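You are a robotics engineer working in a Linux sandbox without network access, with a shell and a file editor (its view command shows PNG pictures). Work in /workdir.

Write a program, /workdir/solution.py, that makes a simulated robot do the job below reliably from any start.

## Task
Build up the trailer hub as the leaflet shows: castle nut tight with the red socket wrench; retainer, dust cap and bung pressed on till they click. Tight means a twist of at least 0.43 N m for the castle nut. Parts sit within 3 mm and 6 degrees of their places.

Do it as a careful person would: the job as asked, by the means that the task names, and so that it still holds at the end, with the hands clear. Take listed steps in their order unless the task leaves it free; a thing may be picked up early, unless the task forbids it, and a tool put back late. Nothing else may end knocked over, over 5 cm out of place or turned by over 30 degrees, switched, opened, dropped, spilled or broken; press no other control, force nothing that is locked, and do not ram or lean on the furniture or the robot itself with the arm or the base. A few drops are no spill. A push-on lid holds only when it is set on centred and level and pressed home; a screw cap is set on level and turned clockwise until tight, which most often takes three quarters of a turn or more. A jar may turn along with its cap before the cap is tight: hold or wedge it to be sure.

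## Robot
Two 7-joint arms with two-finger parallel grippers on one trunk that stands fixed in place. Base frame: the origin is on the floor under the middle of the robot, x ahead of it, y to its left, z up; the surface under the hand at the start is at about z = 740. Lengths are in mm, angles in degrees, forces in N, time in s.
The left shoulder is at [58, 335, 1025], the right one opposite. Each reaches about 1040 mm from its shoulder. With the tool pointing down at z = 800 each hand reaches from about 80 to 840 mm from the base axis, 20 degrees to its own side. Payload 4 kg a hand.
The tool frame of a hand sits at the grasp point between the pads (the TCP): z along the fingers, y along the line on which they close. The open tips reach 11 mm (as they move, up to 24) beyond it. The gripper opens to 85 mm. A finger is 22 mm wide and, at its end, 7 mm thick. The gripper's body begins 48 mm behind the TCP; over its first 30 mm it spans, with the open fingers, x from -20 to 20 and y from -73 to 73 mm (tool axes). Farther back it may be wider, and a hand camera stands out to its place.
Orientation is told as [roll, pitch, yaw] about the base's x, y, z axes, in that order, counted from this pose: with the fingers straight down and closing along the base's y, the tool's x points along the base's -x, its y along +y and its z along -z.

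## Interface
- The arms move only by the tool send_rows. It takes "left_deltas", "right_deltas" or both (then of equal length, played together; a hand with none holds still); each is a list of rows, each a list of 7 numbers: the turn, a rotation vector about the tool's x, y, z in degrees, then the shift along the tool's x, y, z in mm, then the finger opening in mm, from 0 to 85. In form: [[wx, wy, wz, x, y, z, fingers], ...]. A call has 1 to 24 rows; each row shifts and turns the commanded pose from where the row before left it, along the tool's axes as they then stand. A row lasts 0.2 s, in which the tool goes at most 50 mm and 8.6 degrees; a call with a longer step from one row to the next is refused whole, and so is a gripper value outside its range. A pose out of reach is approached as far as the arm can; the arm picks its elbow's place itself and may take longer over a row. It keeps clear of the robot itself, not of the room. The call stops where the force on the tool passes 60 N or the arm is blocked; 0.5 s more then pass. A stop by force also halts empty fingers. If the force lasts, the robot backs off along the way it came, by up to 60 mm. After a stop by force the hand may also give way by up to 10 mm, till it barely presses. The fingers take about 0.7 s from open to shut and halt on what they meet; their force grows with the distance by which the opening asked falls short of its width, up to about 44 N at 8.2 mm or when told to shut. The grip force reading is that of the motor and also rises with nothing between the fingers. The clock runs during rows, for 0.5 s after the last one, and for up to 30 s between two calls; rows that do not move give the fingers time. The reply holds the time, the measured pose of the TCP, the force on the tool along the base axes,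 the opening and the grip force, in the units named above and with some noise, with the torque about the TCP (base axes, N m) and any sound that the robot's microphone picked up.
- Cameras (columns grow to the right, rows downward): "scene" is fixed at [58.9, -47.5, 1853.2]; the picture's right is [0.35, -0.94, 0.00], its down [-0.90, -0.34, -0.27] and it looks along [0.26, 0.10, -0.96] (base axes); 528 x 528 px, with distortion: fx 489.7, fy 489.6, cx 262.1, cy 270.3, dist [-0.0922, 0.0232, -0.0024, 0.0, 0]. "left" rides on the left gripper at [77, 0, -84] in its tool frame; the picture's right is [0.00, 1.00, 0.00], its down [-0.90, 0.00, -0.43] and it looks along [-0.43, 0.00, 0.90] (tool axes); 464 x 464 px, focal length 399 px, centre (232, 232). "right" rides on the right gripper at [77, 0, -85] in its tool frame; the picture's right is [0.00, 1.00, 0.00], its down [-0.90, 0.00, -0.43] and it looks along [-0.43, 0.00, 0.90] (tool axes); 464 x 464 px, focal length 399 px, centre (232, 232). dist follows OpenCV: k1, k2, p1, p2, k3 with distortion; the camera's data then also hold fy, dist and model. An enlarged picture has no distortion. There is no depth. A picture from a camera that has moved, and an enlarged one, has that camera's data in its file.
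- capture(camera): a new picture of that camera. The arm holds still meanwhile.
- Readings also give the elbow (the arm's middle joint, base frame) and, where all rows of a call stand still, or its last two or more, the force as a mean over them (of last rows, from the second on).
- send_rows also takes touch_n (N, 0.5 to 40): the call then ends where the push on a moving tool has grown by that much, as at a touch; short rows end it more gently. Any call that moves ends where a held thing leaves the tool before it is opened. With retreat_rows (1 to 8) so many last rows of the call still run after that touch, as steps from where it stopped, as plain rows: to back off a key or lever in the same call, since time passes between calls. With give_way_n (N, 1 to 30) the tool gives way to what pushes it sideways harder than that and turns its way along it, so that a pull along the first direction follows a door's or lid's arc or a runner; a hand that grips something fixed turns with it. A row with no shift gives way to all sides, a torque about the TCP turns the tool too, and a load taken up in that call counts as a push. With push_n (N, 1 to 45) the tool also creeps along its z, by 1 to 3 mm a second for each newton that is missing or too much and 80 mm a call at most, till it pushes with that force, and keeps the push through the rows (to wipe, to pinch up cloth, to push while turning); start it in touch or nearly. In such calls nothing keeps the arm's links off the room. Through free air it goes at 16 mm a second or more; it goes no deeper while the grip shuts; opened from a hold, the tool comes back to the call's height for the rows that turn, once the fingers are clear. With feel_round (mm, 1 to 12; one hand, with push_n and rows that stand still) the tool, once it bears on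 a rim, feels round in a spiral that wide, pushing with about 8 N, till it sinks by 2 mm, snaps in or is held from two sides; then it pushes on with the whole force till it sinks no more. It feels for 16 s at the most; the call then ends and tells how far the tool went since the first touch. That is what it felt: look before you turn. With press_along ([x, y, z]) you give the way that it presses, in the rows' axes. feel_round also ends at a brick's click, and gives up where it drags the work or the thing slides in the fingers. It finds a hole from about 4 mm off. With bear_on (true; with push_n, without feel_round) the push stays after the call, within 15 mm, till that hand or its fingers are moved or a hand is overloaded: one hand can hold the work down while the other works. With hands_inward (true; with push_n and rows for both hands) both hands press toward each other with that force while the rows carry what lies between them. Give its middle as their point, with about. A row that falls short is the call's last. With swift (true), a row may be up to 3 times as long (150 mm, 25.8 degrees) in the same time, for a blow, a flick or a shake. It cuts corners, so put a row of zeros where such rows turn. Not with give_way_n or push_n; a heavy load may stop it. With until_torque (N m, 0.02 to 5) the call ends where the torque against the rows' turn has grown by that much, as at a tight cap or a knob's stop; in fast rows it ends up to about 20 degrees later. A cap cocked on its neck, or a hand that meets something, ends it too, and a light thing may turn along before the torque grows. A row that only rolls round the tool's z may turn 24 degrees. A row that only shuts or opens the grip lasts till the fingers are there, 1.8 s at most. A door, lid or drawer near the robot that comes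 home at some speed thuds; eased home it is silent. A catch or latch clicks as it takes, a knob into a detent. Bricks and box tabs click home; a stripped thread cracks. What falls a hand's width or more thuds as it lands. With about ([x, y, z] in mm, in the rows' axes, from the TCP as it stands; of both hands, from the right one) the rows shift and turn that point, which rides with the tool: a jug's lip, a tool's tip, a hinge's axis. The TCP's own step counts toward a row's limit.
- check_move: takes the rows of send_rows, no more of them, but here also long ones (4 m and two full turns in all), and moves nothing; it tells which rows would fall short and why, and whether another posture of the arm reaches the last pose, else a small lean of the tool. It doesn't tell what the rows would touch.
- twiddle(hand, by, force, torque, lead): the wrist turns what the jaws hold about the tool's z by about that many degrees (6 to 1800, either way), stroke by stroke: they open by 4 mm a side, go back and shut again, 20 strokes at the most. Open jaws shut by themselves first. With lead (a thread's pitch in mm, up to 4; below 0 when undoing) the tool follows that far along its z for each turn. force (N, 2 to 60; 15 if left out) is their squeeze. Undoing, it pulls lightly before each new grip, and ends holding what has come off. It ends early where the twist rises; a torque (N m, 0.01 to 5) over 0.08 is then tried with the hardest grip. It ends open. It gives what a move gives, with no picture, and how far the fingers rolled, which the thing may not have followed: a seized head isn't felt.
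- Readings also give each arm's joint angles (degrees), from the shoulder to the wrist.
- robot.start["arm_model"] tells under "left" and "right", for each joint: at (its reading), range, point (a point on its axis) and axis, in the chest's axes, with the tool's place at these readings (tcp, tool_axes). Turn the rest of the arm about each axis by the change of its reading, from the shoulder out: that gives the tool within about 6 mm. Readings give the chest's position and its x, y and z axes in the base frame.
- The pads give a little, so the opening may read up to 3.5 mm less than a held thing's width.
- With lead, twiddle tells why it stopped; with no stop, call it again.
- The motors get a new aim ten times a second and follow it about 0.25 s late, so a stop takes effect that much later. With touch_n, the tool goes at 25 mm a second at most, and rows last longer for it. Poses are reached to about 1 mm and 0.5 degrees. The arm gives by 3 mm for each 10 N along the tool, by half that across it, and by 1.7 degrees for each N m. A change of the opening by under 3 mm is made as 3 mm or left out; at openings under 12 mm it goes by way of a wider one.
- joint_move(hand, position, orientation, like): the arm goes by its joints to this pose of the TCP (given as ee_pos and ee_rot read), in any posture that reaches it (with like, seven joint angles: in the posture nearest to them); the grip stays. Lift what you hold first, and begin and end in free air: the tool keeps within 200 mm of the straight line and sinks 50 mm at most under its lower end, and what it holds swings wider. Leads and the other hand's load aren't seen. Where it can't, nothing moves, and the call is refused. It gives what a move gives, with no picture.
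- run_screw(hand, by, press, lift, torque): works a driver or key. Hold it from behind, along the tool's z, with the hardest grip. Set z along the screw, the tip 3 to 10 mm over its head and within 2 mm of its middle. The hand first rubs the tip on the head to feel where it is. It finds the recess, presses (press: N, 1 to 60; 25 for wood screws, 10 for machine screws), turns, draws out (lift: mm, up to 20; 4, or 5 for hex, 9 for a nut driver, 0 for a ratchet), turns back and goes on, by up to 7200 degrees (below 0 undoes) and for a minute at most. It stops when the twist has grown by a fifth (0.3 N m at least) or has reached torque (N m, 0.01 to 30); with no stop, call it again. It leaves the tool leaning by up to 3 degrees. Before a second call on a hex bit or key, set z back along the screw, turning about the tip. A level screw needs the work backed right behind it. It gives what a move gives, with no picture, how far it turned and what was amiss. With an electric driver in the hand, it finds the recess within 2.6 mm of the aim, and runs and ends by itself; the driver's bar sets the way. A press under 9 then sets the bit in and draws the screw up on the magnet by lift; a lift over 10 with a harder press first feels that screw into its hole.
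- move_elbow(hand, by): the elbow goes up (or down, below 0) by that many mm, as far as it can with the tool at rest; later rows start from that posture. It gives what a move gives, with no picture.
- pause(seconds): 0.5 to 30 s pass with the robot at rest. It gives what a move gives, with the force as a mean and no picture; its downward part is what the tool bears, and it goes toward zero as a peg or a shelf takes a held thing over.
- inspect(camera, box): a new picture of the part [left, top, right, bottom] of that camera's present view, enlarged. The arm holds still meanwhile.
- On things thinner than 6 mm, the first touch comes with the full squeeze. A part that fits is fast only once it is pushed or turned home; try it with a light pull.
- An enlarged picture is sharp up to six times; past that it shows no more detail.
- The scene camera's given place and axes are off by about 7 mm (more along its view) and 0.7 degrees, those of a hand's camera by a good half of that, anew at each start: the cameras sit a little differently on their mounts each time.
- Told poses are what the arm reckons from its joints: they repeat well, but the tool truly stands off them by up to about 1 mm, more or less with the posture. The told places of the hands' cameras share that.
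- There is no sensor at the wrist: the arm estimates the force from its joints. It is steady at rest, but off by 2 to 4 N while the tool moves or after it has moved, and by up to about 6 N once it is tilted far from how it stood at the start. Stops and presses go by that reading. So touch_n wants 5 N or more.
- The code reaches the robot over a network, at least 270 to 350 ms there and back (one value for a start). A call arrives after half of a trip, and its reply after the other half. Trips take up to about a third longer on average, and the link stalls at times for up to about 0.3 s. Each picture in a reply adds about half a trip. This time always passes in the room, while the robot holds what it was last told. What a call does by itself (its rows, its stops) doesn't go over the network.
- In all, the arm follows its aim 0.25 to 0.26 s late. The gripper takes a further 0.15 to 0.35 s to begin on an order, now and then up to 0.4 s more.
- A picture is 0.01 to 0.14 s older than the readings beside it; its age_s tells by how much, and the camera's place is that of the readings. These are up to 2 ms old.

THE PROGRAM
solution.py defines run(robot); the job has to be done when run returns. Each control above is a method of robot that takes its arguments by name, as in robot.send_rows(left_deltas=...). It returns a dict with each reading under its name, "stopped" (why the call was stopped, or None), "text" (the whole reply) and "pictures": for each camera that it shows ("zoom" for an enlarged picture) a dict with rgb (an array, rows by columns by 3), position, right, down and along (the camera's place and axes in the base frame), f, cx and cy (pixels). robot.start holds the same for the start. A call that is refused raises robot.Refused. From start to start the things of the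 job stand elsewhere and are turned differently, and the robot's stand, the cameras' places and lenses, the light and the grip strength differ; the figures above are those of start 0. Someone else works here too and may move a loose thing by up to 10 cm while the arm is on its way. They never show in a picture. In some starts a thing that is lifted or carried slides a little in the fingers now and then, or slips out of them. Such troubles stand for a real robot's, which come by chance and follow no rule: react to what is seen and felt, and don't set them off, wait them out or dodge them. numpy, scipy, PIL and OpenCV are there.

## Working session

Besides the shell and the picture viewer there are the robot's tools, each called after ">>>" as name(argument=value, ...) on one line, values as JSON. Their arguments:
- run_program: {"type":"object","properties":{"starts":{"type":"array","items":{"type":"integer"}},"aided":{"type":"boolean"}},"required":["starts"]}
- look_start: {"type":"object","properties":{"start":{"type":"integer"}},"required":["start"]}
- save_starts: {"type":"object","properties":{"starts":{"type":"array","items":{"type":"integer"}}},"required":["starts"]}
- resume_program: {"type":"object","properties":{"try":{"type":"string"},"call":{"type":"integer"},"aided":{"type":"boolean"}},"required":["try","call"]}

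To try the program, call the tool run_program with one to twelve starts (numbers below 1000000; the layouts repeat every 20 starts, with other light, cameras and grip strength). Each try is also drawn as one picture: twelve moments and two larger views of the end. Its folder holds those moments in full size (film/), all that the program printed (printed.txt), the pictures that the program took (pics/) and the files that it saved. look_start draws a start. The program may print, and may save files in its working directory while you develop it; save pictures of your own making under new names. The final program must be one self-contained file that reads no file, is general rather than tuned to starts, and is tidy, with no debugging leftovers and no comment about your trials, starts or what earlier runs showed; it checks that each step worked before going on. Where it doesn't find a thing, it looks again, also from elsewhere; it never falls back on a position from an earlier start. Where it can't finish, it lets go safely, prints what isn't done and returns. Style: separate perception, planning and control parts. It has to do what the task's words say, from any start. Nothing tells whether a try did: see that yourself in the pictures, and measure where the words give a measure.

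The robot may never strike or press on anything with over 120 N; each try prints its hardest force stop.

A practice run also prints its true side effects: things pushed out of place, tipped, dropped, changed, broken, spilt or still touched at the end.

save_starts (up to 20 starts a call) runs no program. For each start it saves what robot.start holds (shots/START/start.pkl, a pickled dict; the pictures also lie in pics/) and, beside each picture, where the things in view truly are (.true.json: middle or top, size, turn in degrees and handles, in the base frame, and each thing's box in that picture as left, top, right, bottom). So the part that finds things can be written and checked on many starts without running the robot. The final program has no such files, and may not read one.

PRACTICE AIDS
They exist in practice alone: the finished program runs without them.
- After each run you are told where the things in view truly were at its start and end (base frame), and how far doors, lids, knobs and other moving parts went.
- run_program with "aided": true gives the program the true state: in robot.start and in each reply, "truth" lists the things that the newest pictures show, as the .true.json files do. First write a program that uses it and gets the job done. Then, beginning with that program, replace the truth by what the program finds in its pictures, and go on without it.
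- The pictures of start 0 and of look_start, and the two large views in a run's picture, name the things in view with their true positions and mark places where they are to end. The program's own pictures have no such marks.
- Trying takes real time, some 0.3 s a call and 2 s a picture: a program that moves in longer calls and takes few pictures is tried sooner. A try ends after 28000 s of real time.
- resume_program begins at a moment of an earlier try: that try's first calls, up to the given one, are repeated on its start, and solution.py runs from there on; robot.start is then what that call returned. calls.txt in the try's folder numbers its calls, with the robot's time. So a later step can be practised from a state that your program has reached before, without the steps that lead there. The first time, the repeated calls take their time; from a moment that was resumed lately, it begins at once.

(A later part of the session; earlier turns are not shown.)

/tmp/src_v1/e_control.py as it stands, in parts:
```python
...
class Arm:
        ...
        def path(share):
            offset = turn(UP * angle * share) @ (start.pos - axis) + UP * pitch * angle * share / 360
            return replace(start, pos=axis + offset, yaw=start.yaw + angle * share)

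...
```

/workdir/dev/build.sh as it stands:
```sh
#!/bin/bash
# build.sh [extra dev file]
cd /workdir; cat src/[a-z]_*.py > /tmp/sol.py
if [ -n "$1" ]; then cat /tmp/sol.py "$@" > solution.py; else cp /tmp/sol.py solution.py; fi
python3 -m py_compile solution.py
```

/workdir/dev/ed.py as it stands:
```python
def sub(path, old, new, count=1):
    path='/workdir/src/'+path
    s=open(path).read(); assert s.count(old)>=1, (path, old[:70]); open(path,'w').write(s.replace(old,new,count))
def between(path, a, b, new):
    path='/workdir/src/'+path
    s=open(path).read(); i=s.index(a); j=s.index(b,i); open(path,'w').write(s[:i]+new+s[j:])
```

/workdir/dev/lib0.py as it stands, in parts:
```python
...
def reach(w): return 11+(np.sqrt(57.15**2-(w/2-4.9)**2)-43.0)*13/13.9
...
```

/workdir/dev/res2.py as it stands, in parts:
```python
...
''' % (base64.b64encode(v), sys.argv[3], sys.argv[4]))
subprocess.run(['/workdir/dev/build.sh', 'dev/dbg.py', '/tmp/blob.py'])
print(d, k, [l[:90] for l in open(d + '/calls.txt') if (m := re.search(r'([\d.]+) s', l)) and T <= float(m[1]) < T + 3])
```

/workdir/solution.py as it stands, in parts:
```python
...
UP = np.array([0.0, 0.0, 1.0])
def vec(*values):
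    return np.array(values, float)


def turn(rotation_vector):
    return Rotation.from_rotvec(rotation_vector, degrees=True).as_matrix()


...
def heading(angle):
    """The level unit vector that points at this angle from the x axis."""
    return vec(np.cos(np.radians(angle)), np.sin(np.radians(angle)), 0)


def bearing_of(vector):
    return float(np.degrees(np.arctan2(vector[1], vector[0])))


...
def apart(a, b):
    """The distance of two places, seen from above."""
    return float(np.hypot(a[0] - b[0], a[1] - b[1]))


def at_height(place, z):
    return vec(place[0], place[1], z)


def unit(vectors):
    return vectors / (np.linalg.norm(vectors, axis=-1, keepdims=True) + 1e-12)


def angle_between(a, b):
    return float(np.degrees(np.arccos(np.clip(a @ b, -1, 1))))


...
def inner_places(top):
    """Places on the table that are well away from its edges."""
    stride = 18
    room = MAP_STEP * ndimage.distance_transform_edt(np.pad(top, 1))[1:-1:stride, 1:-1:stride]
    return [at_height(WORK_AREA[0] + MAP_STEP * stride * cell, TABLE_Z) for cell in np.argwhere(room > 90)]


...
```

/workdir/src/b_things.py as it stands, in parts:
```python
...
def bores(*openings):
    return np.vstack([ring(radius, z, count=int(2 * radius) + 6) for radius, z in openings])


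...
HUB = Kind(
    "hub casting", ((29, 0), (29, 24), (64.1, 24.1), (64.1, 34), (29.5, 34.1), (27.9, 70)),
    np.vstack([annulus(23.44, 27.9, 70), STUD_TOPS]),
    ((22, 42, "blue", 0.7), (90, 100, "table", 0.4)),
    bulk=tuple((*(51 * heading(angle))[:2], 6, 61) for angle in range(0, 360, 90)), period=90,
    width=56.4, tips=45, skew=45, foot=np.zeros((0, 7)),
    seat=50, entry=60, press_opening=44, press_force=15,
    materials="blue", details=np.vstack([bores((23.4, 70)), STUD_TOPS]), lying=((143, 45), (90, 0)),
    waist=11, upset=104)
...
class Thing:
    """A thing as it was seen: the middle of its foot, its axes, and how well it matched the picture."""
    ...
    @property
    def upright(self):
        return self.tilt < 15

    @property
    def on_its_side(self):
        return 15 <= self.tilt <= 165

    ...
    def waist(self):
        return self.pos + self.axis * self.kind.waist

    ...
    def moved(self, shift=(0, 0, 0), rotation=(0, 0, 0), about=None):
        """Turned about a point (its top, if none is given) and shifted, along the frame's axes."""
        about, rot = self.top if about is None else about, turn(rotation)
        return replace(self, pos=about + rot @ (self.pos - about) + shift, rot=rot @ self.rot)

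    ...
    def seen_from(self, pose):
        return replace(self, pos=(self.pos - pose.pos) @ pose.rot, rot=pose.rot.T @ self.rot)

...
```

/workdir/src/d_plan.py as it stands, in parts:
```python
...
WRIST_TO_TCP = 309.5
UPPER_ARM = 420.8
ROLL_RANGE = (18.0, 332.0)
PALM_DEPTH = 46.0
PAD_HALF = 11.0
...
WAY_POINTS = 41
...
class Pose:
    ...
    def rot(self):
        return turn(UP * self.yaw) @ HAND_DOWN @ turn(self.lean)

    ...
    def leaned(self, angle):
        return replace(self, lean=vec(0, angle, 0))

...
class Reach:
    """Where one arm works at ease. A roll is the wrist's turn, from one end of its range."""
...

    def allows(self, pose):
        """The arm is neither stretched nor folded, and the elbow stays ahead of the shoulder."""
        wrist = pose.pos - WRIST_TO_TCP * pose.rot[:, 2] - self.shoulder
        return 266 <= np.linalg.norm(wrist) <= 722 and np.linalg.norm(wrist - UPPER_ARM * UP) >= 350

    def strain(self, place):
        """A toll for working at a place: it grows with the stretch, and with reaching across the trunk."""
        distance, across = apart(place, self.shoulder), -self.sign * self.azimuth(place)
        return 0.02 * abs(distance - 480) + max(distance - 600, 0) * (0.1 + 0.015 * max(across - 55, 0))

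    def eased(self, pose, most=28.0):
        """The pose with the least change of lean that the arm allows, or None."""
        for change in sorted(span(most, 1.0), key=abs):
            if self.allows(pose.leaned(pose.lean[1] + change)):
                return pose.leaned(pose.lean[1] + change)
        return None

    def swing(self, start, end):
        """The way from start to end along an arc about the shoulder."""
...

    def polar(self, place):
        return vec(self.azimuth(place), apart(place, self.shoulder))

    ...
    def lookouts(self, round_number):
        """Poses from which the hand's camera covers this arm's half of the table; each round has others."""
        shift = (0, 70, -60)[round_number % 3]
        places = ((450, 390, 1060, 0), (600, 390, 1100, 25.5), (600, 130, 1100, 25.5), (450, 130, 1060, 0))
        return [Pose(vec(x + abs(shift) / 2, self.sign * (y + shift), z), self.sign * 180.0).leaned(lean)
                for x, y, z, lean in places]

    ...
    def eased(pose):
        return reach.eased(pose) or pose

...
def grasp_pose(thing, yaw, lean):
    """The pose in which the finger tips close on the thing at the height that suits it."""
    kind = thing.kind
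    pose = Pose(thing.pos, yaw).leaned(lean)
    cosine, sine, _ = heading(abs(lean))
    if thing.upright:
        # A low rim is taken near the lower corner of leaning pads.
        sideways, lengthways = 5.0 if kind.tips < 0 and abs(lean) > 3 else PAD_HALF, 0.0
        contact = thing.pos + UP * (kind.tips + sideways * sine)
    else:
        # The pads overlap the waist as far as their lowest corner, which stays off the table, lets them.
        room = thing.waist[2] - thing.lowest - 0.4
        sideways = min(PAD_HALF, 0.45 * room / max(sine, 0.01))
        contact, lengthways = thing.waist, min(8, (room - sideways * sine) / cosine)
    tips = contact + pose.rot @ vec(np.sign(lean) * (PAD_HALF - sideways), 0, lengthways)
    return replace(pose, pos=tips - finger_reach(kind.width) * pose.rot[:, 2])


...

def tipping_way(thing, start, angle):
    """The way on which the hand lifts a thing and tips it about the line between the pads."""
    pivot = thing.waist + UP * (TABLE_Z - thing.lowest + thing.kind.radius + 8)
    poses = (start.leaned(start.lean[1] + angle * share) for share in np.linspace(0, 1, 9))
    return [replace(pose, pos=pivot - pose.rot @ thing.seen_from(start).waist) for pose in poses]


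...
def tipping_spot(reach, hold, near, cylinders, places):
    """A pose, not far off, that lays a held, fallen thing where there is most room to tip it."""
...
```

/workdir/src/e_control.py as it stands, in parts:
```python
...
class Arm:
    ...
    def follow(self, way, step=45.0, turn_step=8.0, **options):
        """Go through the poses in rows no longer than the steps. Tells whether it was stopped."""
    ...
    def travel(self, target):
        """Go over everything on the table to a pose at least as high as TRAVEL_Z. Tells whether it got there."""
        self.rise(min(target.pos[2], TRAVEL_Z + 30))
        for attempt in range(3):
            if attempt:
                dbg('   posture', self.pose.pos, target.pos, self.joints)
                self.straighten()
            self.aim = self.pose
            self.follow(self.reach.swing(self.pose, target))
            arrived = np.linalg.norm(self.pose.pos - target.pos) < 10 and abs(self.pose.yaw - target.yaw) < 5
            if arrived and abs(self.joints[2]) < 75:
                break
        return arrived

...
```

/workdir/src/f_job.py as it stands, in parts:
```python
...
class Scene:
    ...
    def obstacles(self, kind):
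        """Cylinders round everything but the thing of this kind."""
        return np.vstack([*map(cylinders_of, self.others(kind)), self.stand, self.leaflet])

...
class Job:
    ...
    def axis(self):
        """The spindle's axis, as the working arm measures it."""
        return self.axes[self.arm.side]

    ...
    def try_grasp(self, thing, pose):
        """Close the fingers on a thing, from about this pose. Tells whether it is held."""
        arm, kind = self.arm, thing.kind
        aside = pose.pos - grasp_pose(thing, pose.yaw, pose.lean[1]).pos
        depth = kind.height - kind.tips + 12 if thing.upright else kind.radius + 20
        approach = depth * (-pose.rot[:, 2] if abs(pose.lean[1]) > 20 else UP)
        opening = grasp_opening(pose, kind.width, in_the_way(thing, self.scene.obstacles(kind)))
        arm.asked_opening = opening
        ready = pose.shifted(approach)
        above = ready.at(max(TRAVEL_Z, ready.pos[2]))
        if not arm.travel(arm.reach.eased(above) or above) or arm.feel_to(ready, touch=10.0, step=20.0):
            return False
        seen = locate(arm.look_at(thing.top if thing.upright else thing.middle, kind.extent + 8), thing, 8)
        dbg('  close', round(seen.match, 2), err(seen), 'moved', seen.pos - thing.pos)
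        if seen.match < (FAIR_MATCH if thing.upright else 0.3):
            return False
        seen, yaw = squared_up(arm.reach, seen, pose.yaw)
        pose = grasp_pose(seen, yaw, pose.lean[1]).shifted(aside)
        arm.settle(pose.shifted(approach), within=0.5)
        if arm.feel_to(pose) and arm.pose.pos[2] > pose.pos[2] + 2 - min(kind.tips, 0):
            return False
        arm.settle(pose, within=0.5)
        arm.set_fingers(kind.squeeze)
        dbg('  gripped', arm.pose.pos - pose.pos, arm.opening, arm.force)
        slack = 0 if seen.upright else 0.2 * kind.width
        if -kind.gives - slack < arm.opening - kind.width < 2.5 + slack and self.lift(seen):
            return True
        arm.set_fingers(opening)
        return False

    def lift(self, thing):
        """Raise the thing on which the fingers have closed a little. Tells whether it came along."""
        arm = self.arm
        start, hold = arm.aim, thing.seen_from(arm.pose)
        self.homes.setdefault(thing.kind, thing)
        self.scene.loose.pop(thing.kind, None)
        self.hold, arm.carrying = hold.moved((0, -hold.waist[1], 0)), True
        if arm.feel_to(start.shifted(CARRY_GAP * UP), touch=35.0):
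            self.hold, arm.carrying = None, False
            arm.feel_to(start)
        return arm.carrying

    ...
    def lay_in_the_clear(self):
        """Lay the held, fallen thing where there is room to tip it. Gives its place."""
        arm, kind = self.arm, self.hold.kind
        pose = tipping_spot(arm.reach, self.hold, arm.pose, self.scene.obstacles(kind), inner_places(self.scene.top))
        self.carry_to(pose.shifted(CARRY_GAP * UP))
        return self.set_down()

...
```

View /tmp/h2.png

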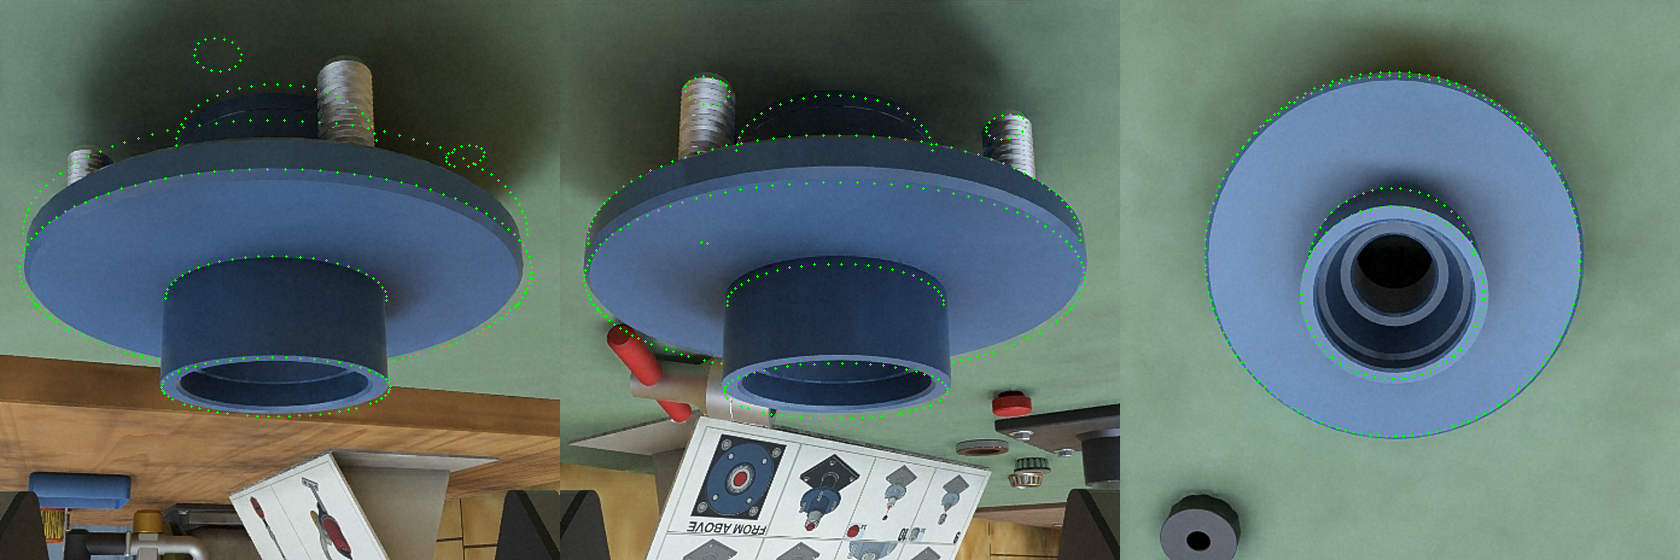

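```bash
cd /workdir; ls -l --time-style=full-iso runs/044_start*/printed.txt runs/043_start1/printed.txt| cut -c30-; cat > /tmp/e3.py <<'E'
import sys; sys.path.insert(0,'/workdir/dev')
from ed import *
sub('b_things.py','((29, 0), (29, 24), (64.1, 24.1)','((29.8, 0), (29.8, 24), (64.1, 24.1)')
sub('b_things.py','bores((23.4, 70))','bores((25.5, 0), (23.4, 70))')
sub('b_things.py','''    def upright(self):
        return self.tilt < 15
''','''    def upright(self):
        """Whether it stands well enough to be taken as it was laid out."""
        return self.tilt < (25 if self.kind.height > 50 else 15)
''')
sub('b_things.py','return 15 <= self.tilt <= 165','return not self.upright and self.tilt <= 165')
sub('d_plan.py','UPPER_ARM = 420.8\n','UPPER_ARM = 420.8\nFOREARM = 400.0\n')
between('d_plan.py','    def allows','    def strain','''    def allows(self, pose):
        """The arm is neither stretched nor folded, the elbow stays ahead of the shoulder, the wrist isn't cramped."""
        wrist = pose.pos - WRIST_TO_TCP * pose.rot[:, 2] - self.shoulder
        distance = np.linalg.norm(wrist)
        if not 266 <= distance <= 722 or np.linalg.norm(wrist - UPPER_ARM * UP) < 350:
            return False
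        slope = (np.arcsin(wrist[2] / distance)
                 - np.arccos((distance ** 2 + FOREARM ** 2 - UPPER_ARM ** 2) / (2 * distance * FOREARM)))
        return angle_between(np.cos(slope) * heading(bearing_of(wrist)) + np.sin(slope) * UP, pose.rot[:, 2]) < 112

''')
sub('d_plan.py','contact = thing.pos + UP * (kind.tips + sideways * sine)','contact = at_height(thing.pos + thing.axis * (kind.tips + 6), thing.pos[2] + kind.tips + sideways * sine)')
sub('d_plan.py','''def tipping_way(''','''def as_gripped(thing, pose):
    """A thing in the frame of the hand that has closed on it: the pads have centred and squared it."""
    hold = thing.seen_from(pose)
    pads = hold.pos + hold.axis * (thing.kind.tips + 6 if thing.upright else thing.kind.waist)
    squaring = np.degrees(np.arcsin(hold.axis[1])) * unit(np.cross(vec(0, 1, 0), hold.axis))
    return hold.moved((0, -pads[1], 0), squaring, pads)


def tipping_way(''')
sub('f_job.py','start, hold = arm.aim, thing.seen_from(arm.pose)','start = arm.aim')
sub('f_job.py','hold.moved((0, -hold.waist[1], 0)), True','as_gripped(thing, arm.pose), True')
sub('f_job.py','else 0.3):','else 0.15):')
sub('f_job.py','''        pose = tipping_spot(arm.reach, self.hold, arm.pose, self.scene.obstacles(kind), inner_places(self.scene.top))
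''','''        failures = [failed.pos for other in self.arms for failed in other.failures]
        places = [place for place in inner_places(self.scene.top) if all(apart(place, at) > 70 for at in failures)]
        pose = tipping_spot(arm.reach, self.hold, arm.pose, self.scene.obstacles(kind), places)
''')
E
python3 /tmp/e3.py; dev/build.sh dev/dbg.py; cat > /tmp/t.py <<'E'
import sys; sys.path.insert(0,'/workdir')
from solution import *
def j6(r,pose):
    wrist = pose.pos - WRIST_TO_TCP * pose.rot[:, 2] - r.shoulder; distance=np.linalg.norm(wrist)
    slope = (np.arcsin(wrist[2] / distance)- np.arccos((distance ** 2 + FOREARM ** 2 - UPPER_ARM ** 2) / (2 * distance * FOREARM)))
    return round(distance),round(angle_between(np.cos(slope) * heading(bearing_of(wrist)) + np.sin(slope) * UP, pose.rot[:, 2]))
for s,p,roll in ((-1,(598.7,-266,960),74),(1,(639.3,343.3,960),258),(1,(598.9,203.9,960),82),(-1,(541.8,-487.2,960),135)):
    r=Reach(s); q=r.pose(vec(*p),roll)
    print([ (l,j6(r,q.leaned(l)),r.allows(q.leaned(l))) for l in (-50,-40,-30,-22,0)])
t=Thing(HUB,vec(0,0,740),turn(vec(10,5,0))); p=grasp_pose(t,30,0); h=as_gripped(t,p); print(t.seen_from(p).axis*100,h.axis*100,h.pos,t.seen_from(p).pos)
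E
python3 /tmp/t.py
```

```text
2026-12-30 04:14:53.710946546 +0000 runs/043_start1/printed.txt
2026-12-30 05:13:53.486258758 +0000 runs/044_start0/printed.txt
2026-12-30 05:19:44.155296365 +0000 runs/044_start1/printed.txt
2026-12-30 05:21:56.155116206 +0000 runs/044_start10/printed.txt
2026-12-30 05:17:50.071105827 +0000 runs/044_start11/printed.txt
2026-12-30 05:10:57.515088426 +0000 runs/044_start2/printed.txt
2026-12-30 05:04:07.223071121 +0000 runs/044_start3/printed.txt
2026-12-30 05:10:37.211710651 +0000 runs/044_start4/printed.txt
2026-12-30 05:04:55.203073144 +0000 runs/044_start5/printed.txt
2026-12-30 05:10:15.503086654 +0000 runs/044_start6/printed.txt
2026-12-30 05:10:11.087086468 +0000 runs/044_start7/printed.txt
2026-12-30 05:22:38.512202055 +0000 runs/044_start8/printed.txt
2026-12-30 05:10:15.311086646 +0000 runs/044_start9/printed.txt
[(-50, (548, 74), True), (-40, (554, 70), True), (-30, (562, 67), True), (-22, (570, 66), True), (0, (597, 69), True)]
[(-50, (685, 97), True), (-40, (675, 91), True), (-30, (664, 85), True), (-22, (655, 81), True), (0, (631, 72), True)]
[(-50, (589, 81), True), (-40, (590, 76), True), (-30, (592, 72), True), (-22, (595, 70), True), (0, (608, 70), True)]
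[(-50, (708, 113), False), (-40, (685, 104), True), (-30, (658, 95), True), (-22, (635, 88), True), (0, (563, 67), True)]
[  1.2 -19.4 -98.1] [   1.2   -0.  -100. ] [-0.6  0.  65.6] [-0.6  9.9 64.6]
```

```bash
cd /workdir; cat > /tmp/e4.py <<'E'
import sys; sys.path.insert(0,'/workdir/dev')
from ed import *
sub('d_plan.py','''    def polar(self, place):''','''    def way_between(self, start, end):
        """The swing from start to end; where the arm allows no lean on the way, it leans at the ends only."""
        plumb = [self.eased(pose.leaned(0)) or pose for pose in (start, end)]
        ways = (self.swing(start, end), [*self.swing(*plumb), end])
        return min(ways, key=lambda way: sum(not self.allows(pose) for pose in way[1:WAY_POINTS - 1]))

    def polar(self, place):''')
sub('e_control.py','self.follow(self.reach.swing(self.pose, target))','self.follow(self.reach.way_between(self.pose, target))')
E
python3 /tmp/e4.py; dev/build.sh dev/dbg.py; cat > /tmp/t.py <<'E'
import sys; sys.path.insert(0,'/workdir')
from solution import *
for s in (1,-1):
    r=Reach(s)
    for n in range(3):
        L=[r.rest]+r.lookouts(n)+[r.rest]
        print([(len(r.way_between(a,b)),sum(not r.allows(p) for p in r.swing(a,b))) for a,b in zip(L,L[1:])])
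r=Reach(-1); a=r.pose(vec(644,-335,1000),290); b=r.pose(vec(598.7,-266,960),74).leaned(-50)
print(len(r.way_between(a,b)))
E
python3 /tmp/t.py; grep -h 'g(0\|  grasp' runs/044_start10/dbg.txt | sed -n 8,16p; sed -n '/^ 366 DROP/,/^ 640/p' runs/044_start10/dbg.txt | grep -v '  fits' | cut -c1-140 | head -50
```

```text
[(41, 0), (41, 0), (41, 0), (41, 0), (41, 0)]
[(41, 0), (41, 0), (41, 0), (41, 0), (41, 0)]
[(41, 0), (41, 0), (41, 0), (41, 0), (41, 0)]
[(41, 0), (41, 0), (41, 0), (41, 0), (41, 0)]
[(41, 0), (41, 0), (41, 0), (41, 0), (41, 0)]
[(41, 0), (41, 0), (41, 0), (41, 0), (41, 0)]
42
 373   grasp left [349.9 209.2 740. ] roll 125 lean 0.0 aside 0 gap 28
 429   grasp left [329.4 432.4 740. ] roll 172 lean 0.0 aside 0 gap 191
 440   grasp left [329.2 436.6 740. ] roll 204 lean 0.0 aside 0 gap 203
 451   grasp left [329.2 436.6 740. ] roll 114 lean 0.0 aside 0 gap 177
 454   grasp left [329.6 434.8 740. ] roll 94 lean 0.0 aside 0 gap 164
 465   grasp left [329.6 434.8 740. ] roll 274 lean 0.0 aside 0 gap 203
 525   grasp left [349.7 409.6 740. ] roll 169 lean 0.0 aside 0 gap 172
 643   grasp left [302.3 471.5 740. ] roll 205 lean 0.0 aside 0 gap 236
 366 DROP hub casting r 130 h 130
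 367 == take
 373   fallen? [346.6 211.9 750. ] 1.34 0 740 e(0.9 0.2 0.0 y1 t0)
 373   grasp left [349.9 209.2 740. ] roll 125 lean 0.0 aside 0 gap 28
 389   close 0.91 e(1.3 -0.1 0.0 y1 t0) moved [ 0.3 -0.3  0. ]
 396   gripped [ 0.1 -0.1  0.1] 56.3 [ 2.5 -1.6 -0.1]
 398   carry [845, 845, 845, 845, 845, 845, 845, 845, 845, 845, 845, 845, 845, 845]
 406 == take
 407     ['heard: thud']
 429 survey [('spindl', 1.0), ('rubber', 0.94), ('dust c', 0.95), ('grease', 0.89), ('red so', 0.69), ('castle', 0.83), ('small ', 0.88), ('
 429   grasp left [329.4 432.4 740. ] roll 172 lean 0.0 aside 0 gap 191
 440   grasp left [329.2 436.6 740. ] roll 204 lean 0.0 aside 0 gap 203
 448   close 0.24 e(3.1 1.8 0.0 y-7 t180) moved [-0.1 -0.8  0. ]
 448   missed
 451   grasp left [329.2 436.6 740. ] roll 114 lean 0.0 aside 0 gap 177
 454   grasp left [329.6 434.8 740. ] roll 94 lean 0.0 aside 0 gap 164
 462   close 0.19 e(-1.8 -1.7 0.0 y24 t180) moved [-5.4 -2.5  0. ]
 462   missed
 465   grasp left [329.6 434.8 740. ] roll 274 lean 0.0 aside 0 gap 203
 471   not there hub casting
 496 survey [('spindl', 0.99), ('rubber', 0.94), ('dust c', 0.95), ('grease', 0.92), ('red so', 0.93), ('castle', 0.96), ('small ', 0.9), ('
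 525 survey [('spindl', 0.96), ('rubber', 0.91), ('dust c', 0.81), ('grease', 0.88), ('red so', 0.97), ('castle', 0.86), ('small ', 0.86), (
 525   grasp left [349.7 409.6 740. ] roll 169 lean 0.0 aside 0 gap 172
 533   not there hub casting
 536   fallen? [315.6 430.9 750. ] 0.69 180 740 e(2.1 1.2 0.0 y-8 t180)
 548   fallen? [326.5 443.6 750. ] 0.76 180 740 e(0.2 2.2 0.0 y-5 t180)
 564   fallen? [331.9 428.8 750. ] 0.71 180 740 e(0.7 2.0 0.0 y-13 t180)
 564   tip left 180 roll 69 -50.0 104
 584   close 0.38 e(0.7 0.7 0.0 y0 t180) moved [ 0.5 -1.5  0. ]
 604   gripped [-0.5 -0.2  0.5] 59.9 [2.2 1.1 1.3]
 624   set down 0.4 [ 3.2 -2.2 -3.2]
 635    posture [353.2 417.3 999.9] [ 352.4  417.1 1000. ] [-149.7  -11.4 -120.7  108.2   -9.4   70.1   16.7]
 643   fallen? [296.6 473.7 750. ] 1.29 0 740 e(0.3 0.5 0.0 y1 t0)
 643   grasp left [302.3 471.5 740. ] roll 205 lean 0.0 aside 0 gap 236
 659   close 0.85 e(0.4 1.1 0.0 y0 t0) moved [0.1 0.6 0. ]
 668   gripped [-0.2  0.3 -0.3] 56.3 [ 3.1 -1.6 -0.1]
 670   carry [825, 825, 825, 825, 825, 825, 825, 825, 879, 970, 970, 970, 970, 897]
 679 DROP hub casting r 15 h 166
 681 == take
 684   fallen? [422.8 122.7 750. ] 0.39 11 750 e(2.8 9.6 -24.3 y-18 t3)
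 703   fallen? [447.3 117.9 750. ] 0.22 12 750 e(4.0 11.1 -24.1 y-3 t3)
 726   fallen? [420.6  73.6 750. ] 0.26 158 743 e(-0.1 -4.8 -28.1 y24 t3)
 742   fallen? [407.9 107.5 750. ] 0.13 171 740 e(-6.8 -8.2 -35.1 y-16 t3)
 764   fallen? [429.8 101.6 750. ] 0.23 159 750 e(-7.0 1.6 -21.3 y-30 t3)
 785   fallen? [419.9 103.7 750. ] 0.49 166 740 e(0.3 6.6 -33.4 y19 t3)
 814   fallen? [426.2  67.2 750. ] 0.1 180 750 e(24.1 -21.1 -29.0 y12 t3)
 831   fallen? [410.2 113.9 750. ] 0.32 170 740 e(-10.5 7.1 -34.7 y-28 t3)
 848   fallen? [421.1  91.6 750. ] 0.5 168 750 e(0.0 -1.2 -24.4 y24 t3)
 866   fallen? [442.  107.5 750. ] 0.31 167 740 e(7.9 -0.5 -33.6 y-5 t3)
 888   fallen? [422.8 134.1 750. ] 0.34 168 740 e(3.9 15.7 -34.0 y24 t3)
```

```bash
cd /workdir; dev/build.sh dev/dbg.py
```

```text
(no output)
```

>>> run_program(starts=[420,441,463,484,505,527,548,569,599,602,636,655], aided=true)

```text
start 420: the program ran to its end; ended at 1151 s after 569 calls; force stops 1, the hardest at 60 N; side effects: none; picture: runs/045_start420/film.png
truly, at the start (base frame, mm): grease seal middle [604.0, 178.0, 744.0], turned 43.0 degrees; large bearing middle [652.0, 421.0, 747.0], turned 26.0 degrees; hub casting middle [384.0, 294.0, 775.0], turned -169.0 degrees; small bearing middle [601.0, 302.0, 747.0], turned -155.0 degrees; spindle washer middle [370.0, 10.0, 760.0], turned -90.0 degrees; castle nut middle [279.0, 25.0, 747.0], turned 102.0 degrees; nut retainer middle [296.0, -225.0, 746.0], turned 55.0 degrees; dust cap middle [341.0, 102.0, 759.0], turned -121.0 degrees; rubber bung middle [514.0, 10.0, 747.0], turned -176.0 degrees; red socket wrench middle [552.0, -115.0, 779.0], turned -115.0 degrees
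truly, at the end (base frame, mm): hub casting middle [480.0, 150.0, 825.0], turned 179.0 degrees; castle nut middle [480.0, 150.0, 866.0], turned -1.0 degrees; dust cap middle [480.0, 150.0, 875.0], turned -139.0 degrees; rubber bung middle [480.0, 150.0, 897.0], turned -84.0 degrees
The hub is built up.

start 441: the program ran to its end; ended at 1248 s after 606 calls; force stops 0; side effects: none; picture: runs/045_start441/film.png
truly, at the start (base frame, mm): grease seal middle [427.0, 334.0, 744.0], turned 51.0 degrees; large bearing middle [388.0, 157.0, 747.0], turned 66.0 degrees; hub casting middle [513.0, 179.0, 775.0], turned -5.0 degrees; small bearing middle [632.0, 407.0, 747.0], turned -15.0 degrees; spindle washer middle [470.0, -90.0, 760.0], turned -90.0 degrees; castle nut middle [719.0, 2.0, 747.0], turned 129.0 degrees; nut retainer middle [448.0, -8.0, 746.0], turned 52.0 degrees; dust cap middle [584.0, -230.0, 759.0], turned 29.0 degrees; rubber bung middle [516.0, -372.0, 747.0], turned 126.0 degrees; red socket wrench middle [694.0, -319.0, 779.0], turned -114.0 degrees
truly, at the end (base frame, mm): hub casting middle [580.0, 50.0, 825.0], turned 84.0 degrees; spindle washer middle [580.0, 50.0, 857.0], turned -118.0 degrees; nut retainer middle [580.0, 50.0, 871.0], turned 8.0 degrees; dust cap middle [580.0, 50.0, 875.0], turned 53.0 degrees; rubber bung middle [580.0, 50.0, 897.0], turned 168.0 degrees; red socket wrench middle [695.0, -321.0, 779.0], turned -116.0 degrees
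The hub is built up.

start 463: the program ran to its end; ended at 1281 s after 624 calls; force stops 0; side effects: none; picture: runs/045_start463/film.png
truly, at the start (base frame, mm): grease seal middle [371.0, 58.0, 744.0], turned 30.0 degrees; large bearing middle [605.0, 149.0, 747.0], turned -60.0 degrees; hub casting middle [461.0, 200.0, 775.0], turned 21.0 degrees; small bearing middle [483.0, 354.0, 747.0], turned -139.0 degrees; spindle washer middle [420.0, -140.0, 760.0], turned -90.0 degrees; castle nut middle [358.0, -87.0, 747.0], turned 48.0 degrees; nut retainer middle [510.0, -236.0, 746.0], turned 118.0 degrees; dust cap middle [386.0, -253.0, 759.0], turned 164.0 degrees; rubber bung middle [617.0, -194.0, 747.0], turned -100.0 degrees; red socket wrench middle [597.0, -336.0, 779.0], turned -107.0 degrees
truly, at the end (base frame, mm): hub casting middle [530.0, 0.0, 825.0], turned -2.0 degrees; castle nut middle [530.0, 0.0, 866.0], turned 135.0 degrees; dust cap middle [530.0, 0.0, 875.0], turned -175.0 degrees; rubber bung middle [530.0, 0.0, 896.0], turned -109.0 degrees; red socket wrench middle [597.0, -336.0, 779.0], turned -108.0 degrees
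The hub is built up.

start 484: the program ran to its end; ended at 1101 s after 531 calls; force stops 0; side effects: none; picture: runs/045_start484/film.png
truly, at the start (base frame, mm): grease seal middle [396.0, 99.0, 744.0], turned 150.0 degrees; large bearing middle [388.0, -45.0, 747.0], turned 68.0 degrees; hub casting middle [472.0, 335.0, 775.0], turned 36.0 degrees; small bearing middle [485.0, 169.0, 747.0], turned 5.0 degrees; spindle washer middle [420.0, -140.0, 760.0], turned -90.0 degrees; castle nut middle [371.0, -218.0, 747.0], turned 163.0 degrees; nut retainer middle [573.0, -216.0, 746.0], turned 108.0 degrees; dust cap middle [481.0, -246.0, 759.0], turned -21.0 degrees; rubber bung middle [573.0, -145.0, 747.0], turned 88.0 degrees; red socket wrench middle [537.0, -368.0, 779.0], turned -104.0 degrees
truly, at the end (base frame, mm): hub casting middle [530.0, 0.0, 825.0], turned -4.0 degrees; spindle washer middle [530.0, -1.0, 857.0], turned -95.0 degrees; castle nut middle [530.0, 0.0, 866.0], turned 108.0 degrees; dust cap middle [530.0, 0.0, 875.0], turned 13.0 degrees; rubber bung middle [530.0, 0.0, 897.0], turned 154.0 degrees; red socket wrench middle [536.0, -369.0, 779.0], turned -104.0 degrees
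The hub is built up.

start 505: the program ran to its end; ended at 1218 s after 581 calls; force stops 0; side effects: none; picture: runs/045_start505/film.png
truly, at the start (base frame, mm): grease seal middle [305.0, 168.0, 744.0], turned -99.0 degrees; large bearing middle [272.0, 343.0, 747.0], turned 162.0 degrees; hub casting middle [459.0, 187.0, 775.0], turned 55.0 degrees; small bearing middle [350.0, 325.0, 747.0], turned -85.0 degrees; spindle washer middle [320.0, -140.0, 760.0], turned -90.0 degrees; castle nut middle [579.0, 6.0, 747.0], turned 58.0 degrees; nut retainer middle [471.0, -162.0, 746.0], turned 110.0 degrees; dust cap middle [299.0, -274.0, 759.0], turned -4.0 degrees; rubber bung middle [544.0, -67.0, 747.0], turned 47.0 degrees; red socket wrench middle [565.0, -317.0, 779.0], turned -89.0 degrees; trailer hub leaflet middle [744.0, 8.0, 873.0], turned -85.0 degrees
truly, at the end (base frame, mm): hub casting middle [430.0, 0.0, 825.0], turned 89.0 degrees; castle nut middle [430.0, 0.0, 866.0], turned -131.0 degrees; dust cap middle [430.0, 0.0, 875.0], turned 24.0 degrees; rubber bung middle [430.0, 0.0, 896.0], turned 110.0 degrees; red socket wrench middle [565.0, -318.0, 779.0], turned -89.0 degrees
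The hub is built up.

start 527: the program ran to its end; ended at 1113 s after 547 calls; force stops 0; side effects: none; picture: runs/045_start527/film.png
truly, at the start (base frame, mm): grease seal middle [332.0, -4.0, 744.0], turned -108.0 degrees; large bearing middle [403.0, 82.0, 747.0], turned -60.0 degrees; hub casting middle [538.0, 218.0, 775.0], turned 77.0 degrees; small bearing middle [404.0, 272.0, 747.0], turned 67.0 degrees; spindle washer middle [370.0, -190.0, 760.0], turned -90.0 degrees; castle nut middle [620.0, -114.0, 747.0], turned 34.0 degrees; nut retainer middle [436.0, -322.0, 746.0], turned -72.0 degrees; dust cap middle [374.0, -427.0, 759.0], turned 113.0 degrees; rubber bung middle [307.0, -105.0, 747.0], turned 136.0 degrees; red socket wrench middle [531.0, -262.0, 779.0], turned -124.0 degrees
truly, at the end (base frame, mm): hub casting middle [480.0, -50.0, 825.0], turned 90.0 degrees; spindle washer middle [481.0, -50.0, 857.0], turned -106.0 degrees; dust cap middle [480.0, -50.0, 875.0], turned 163.0 degrees; rubber bung middle [480.0, -50.0, 896.0], turned 108.0 degrees; red socket wrench middle [530.0, -263.0, 779.0], turned -125.0 degrees
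The hub is built up.

start 548: the program ran to its end; ended at 1285 s after 616 calls; force stops 0; side effects: none; picture: runs/045_start548/film.png
truly, at the start (base frame, mm): grease seal middle [393.0, 391.0, 744.0], turned 26.0 degrees; large bearing middle [437.0, 79.0, 747.0], turned 171.0 degrees; hub casting middle [613.0, 269.0, 775.0], turned -44.0 degrees; small bearing middle [581.0, 98.0, 747.0], turned 35.0 degrees; spindle washer middle [420.0, -190.0, 760.0], turned -90.0 degrees; castle nut middle [543.0, -192.0, 747.0], turned -25.0 degrees; nut retainer middle [436.0, -291.0, 746.0], turned 5.0 degrees; dust cap middle [673.0, -107.0, 759.0], turned 62.0 degrees; rubber bung middle [550.0, -442.0, 747.0], turned -129.0 degrees; red socket wrench middle [476.0, -413.0, 779.0], turned -83.0 degrees
truly, at the end (base frame, mm): hub casting middle [530.0, -50.0, 825.0], turned -1.0 degrees; small bearing middle [530.0, -50.0, 848.0], turned 44.0 degrees; dust cap middle [530.0, -50.0, 875.0], turned 73.0 degrees; rubber bung middle [530.0, -50.0, 896.0], turned -86.0 degrees; red socket wrench middle [476.0, -413.0, 779.0], turned -83.0 degrees
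The hub is built up.

start 569: the program ran to its end; ended at 1152 s after 558 calls; force stops 0; side effects: none; picture: runs/045_start569/film.png
truly, at the start (base frame, mm): grease seal middle [554.0, 64.0, 744.0], turned 62.0 degrees; large bearing middle [380.0, 5.0, 747.0], turned 30.0 degrees; hub casting middle [571.0, 206.0, 775.0], turned 38.0 degrees; small bearing middle [372.0, 248.0, 747.0], turned 147.0 degrees; spindle washer middle [420.0, -240.0, 760.0], turned -90.0 degrees; castle nut middle [396.0, -78.0, 747.0], turned -15.0 degrees; nut retainer middle [340.0, -107.0, 746.0], turned -63.0 degrees; dust cap middle [646.0, -177.0, 759.0], turned 90.0 degrees; rubber bung middle [558.0, -237.0, 747.0], turned 178.0 degrees; red socket wrench middle [581.0, -462.0, 779.0], turned -51.0 degrees
truly, at the end (base frame, mm): hub casting middle [530.0, -100.0, 825.0], turned 88.0 degrees; small bearing middle [530.0, -100.0, 848.0], turned 133.0 degrees; dust cap middle [530.0, -100.0, 875.0], turned 142.0 degrees; rubber bung middle [530.0, -100.0, 897.0], turned -108.0 degrees; red socket wrench middle [581.0, -461.0, 779.0], turned -50.0 degrees
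The hub is built up.

start 599: the program ran to its end; ended at 1120 s after 539 calls; force stops 0; side effects: none; picture: runs/045_start599/film.png
truly, at the start (base frame, mm): grease seal middle [370.0, 253.0, 744.0], turned -58.0 degrees; large bearing middle [483.0, 432.0, 747.0], turned 23.0 degrees; hub casting middle [525.0, 299.0, 775.0], turned -104.0 degrees; small bearing middle [395.0, 360.0, 747.0], turned 115.0 degrees; spindle washer middle [320.0, -40.0, 760.0], turned -90.0 degrees; castle nut middle [288.0, 82.0, 747.0], turned -133.0 degrees; nut retainer middle [465.0, -197.0, 746.0], turned 157.0 degrees; dust cap middle [265.0, -196.0, 759.0], turned -159.0 degrees; rubber bung middle [414.0, -106.0, 747.0], turned 84.0 degrees; red socket wrench middle [562.0, -159.0, 779.0], turned -90.0 degrees; trailer hub leaflet middle [725.0, 41.0, 873.0], turned -88.0 degrees
truly, at the end (base frame, mm): hub casting middle [430.0, 100.0, 825.0], turned -90.0 degrees; dust cap middle [430.0, 100.0, 875.0], turned -123.0 degrees; rubber bung middle [430.0, 100.0, 896.0], turned 102.0 degrees
The hub is built up.

start 602: the program ran to its end; ended at 1448 s after 687 calls; force stops 0; side effects: none; picture: runs/045_start602/film.png
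truly, at the start (base frame, mm): grease seal middle [420.0, 236.0, 744.0], turned -170.0 degrees; large bearing middle [283.0, 174.0, 747.0], turned 13.0 degrees; hub casting middle [425.0, 386.0, 775.0], turned -27.0 degrees; small bearing middle [291.0, 406.0, 747.0], turned 40.0 degrees; spindle washer middle [320.0, -90.0, 760.0], turned -90.0 degrees; castle nut middle [402.0, -62.0, 747.0], turned 33.0 degrees; nut retainer middle [269.0, -192.0, 746.0], turned -75.0 degrees; dust cap middle [303.0, -290.0, 759.0], turned 9.0 degrees; rubber bung middle [481.0, -131.0, 747.0], turned -53.0 degrees; red socket wrench middle [495.0, -286.0, 779.0], turned -102.0 degrees
truly, at the end (base frame, mm): hub casting middle [430.0, 50.0, 825.0], turned -1.0 degrees; nut retainer middle [430.0, 50.0, 871.0], turned -44.0 degrees; dust cap middle [430.0, 50.0, 875.0], turned 40.0 degrees; rubber bung middle [430.0, 50.0, 896.0], turned -32.0 degrees; red socket wrench middle [494.0, -287.0, 779.0], turned -102.0 degrees
The hub is built up.

start 636: the program ran to its end; ended at 1173 s after 574 calls; force stops 0; side effects: none; picture: runs/045_start636/film.png
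truly, at the start (base frame, mm): grease seal middle [461.0, 157.0, 744.0], turned 108.0 degrees; large bearing middle [262.0, 162.0, 747.0], turned -128.0 degrees; hub casting middle [492.0, 336.0, 775.0], turned -25.0 degrees; small bearing middle [263.0, 368.0, 747.0], turned -81.0 degrees; spindle washer middle [320.0, -140.0, 760.0], turned -90.0 degrees; castle nut middle [281.0, -14.0, 747.0], turned -105.0 degrees; nut retainer middle [316.0, -261.0, 746.0], turned 87.0 degrees; dust cap middle [437.0, -168.0, 759.0], turned -93.0 degrees; rubber bung middle [530.0, -109.0, 747.0], turned 42.0 degrees; red socket wrench middle [478.0, -280.0, 779.0], turned -80.0 degrees
truly, at the end (base frame, mm): hub casting middle [430.0, 0.0, 825.0], turned -1.0 degrees; small bearing middle [430.0, 0.0, 848.0], turned -136.0 degrees; spindle washer middle [430.0, -1.0, 857.0], turned -96.0 degrees; castle nut middle [430.0, 0.0, 866.0], turned 116.0 degrees; dust cap middle [430.0, 0.0, 875.0], turned -15.0 degrees; rubber bung middle [430.0, 0.0, 896.0], turned 99.0 degrees; red socket wrench middle [477.0, -281.0, 779.0], turned -81.0 degrees
The hub is built up.

start 655: the program ran to its end; ended at 1192 s after 555 calls; force stops 0; side effects: none; picture: runs/045_start655/film.png
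truly, at the start (base frame, mm): grease seal middle [416.0, 154.0, 744.0], turned 1.0 degrees; large bearing middle [385.0, 282.0, 747.0], turned -136.0 degrees; hub casting middle [590.0, 240.0, 775.0], turned 95.0 degrees; small bearing middle [353.0, 476.0, 747.0], turned -23.0 degrees; spindle washer middle [370.0, -90.0, 760.0], turned -90.0 degrees; castle nut middle [365.0, -233.0, 747.0], turned 46.0 degrees; nut retainer middle [505.0, -117.0, 746.0], turned -70.0 degrees; dust cap middle [366.0, -390.0, 759.0], turned 178.0 degrees; rubber bung middle [547.0, -259.0, 747.0], turned 128.0 degrees; red socket wrench middle [613.0, -191.0, 779.0], turned -80.0 degrees
truly, at the end (base frame, mm): hub casting middle [480.0, 50.0, 825.0], turned 90.0 degrees; spindle washer middle [480.0, 49.0, 857.0], turned -112.0 degrees; castle nut middle [480.0, 50.0, 866.0], turned -156.0 degrees; nut retainer middle [480.0, 50.0, 871.0], turned -45.0 degrees; dust cap middle [480.0, 50.0, 875.0], turned -130.0 degrees; rubber bung middle [480.0, 50.0, 896.0], turned 161.0 degrees
The hub is built up.
```

```bash
cd /workdir; ls -l --time-style=full-iso runs/045_start*/printed.txt | cut -c30- | sort | tail -2; for d in runs/045_*; do echo "== $d"; grep -h 'SLIPPED\|missed\|not there\|posture\|passed its\|blocked\|fell short\|  tip \|crack\|thud' $d/dbg.txt | cut -c1-110; grep -h '  hold \|  close \|  seen ' $d/dbg.txt | awk '($2=="hold" && $3<0.7)||($2=="close" && $3<0.65)||($2=="seen" && $3<0.66){print}' | cut -c1-110; done
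```

```text
026-12-30 08:04:30.435527626 +0000 runs/045_start548/printed.txt
026-12-30 08:05:36.071530394 +0000 runs/045_start463/printed.txt
== runs/045_start420
 199   SLIPPED [514.3 245.3 845.4] 0.0
 264    stop [480.6 150.7 836.7] [ 1.2 -2.3  1.2] stopped in row 1 (left hand): the force on the tool passed i
 371   SLIPPED [546.4 294.  795.5] 0.0
== runs/045_start441
 196   missed
 196   close 0.0 e(-58.9 63.3 0.5 t0) moved [-1.  6.  0.]
== runs/045_start463
 441   missed
 456    posture [337.3 -70.2 960.1] [339.2 -69.6 960. ] [ -5.9  35.6 -76.3 104.1  36.9  70.7  58.8]
 441   close 0.0 e(5.3 -50.7 0.0 y6 t0) moved [6. 3. 0.]
== runs/045_start484
 245   missed
 245   close 0.21 e(-41.8 58.1 0.0 y0 t0) moved [ 5.6 -2.6  0. ]
== runs/045_start505
== runs/045_start527
  14    posture [ 430.3 -559.7 1049.3] [ 430. -560. 1050.] [115.6 -21.4 137.4  85.5  14.2  78.9 -10.2]
== runs/045_start548
 195   missed
 195   close 0.0 e(-5.0 -88.7 0.5 t0) moved [8. 5. 0.]
== runs/045_start569
 341   SLIPPED [372.7 247.1 789.4] 27.5
 487    posture [379.3 -88.2 959.9] [378.6 -88.  960. ] [ -9.9  39.8 -77.7 100.7  40.7  73.9 116. ]
== runs/045_start599
== runs/045_start602
 110   missed
 231   SLIPPED [323.2 140.  793.7] 31.6
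 263   SLIPPED [434.4 112.5 895.3] 31.6
 319   tip left 180 roll 81 -18.5 72.5
 413   tip left 107 roll 93 -41.0 95
 110   close 0.0 e(46.6 -80.5 0.0 t0) moved [-3. -6.  0.]
== runs/045_start636
== runs/045_start655
```

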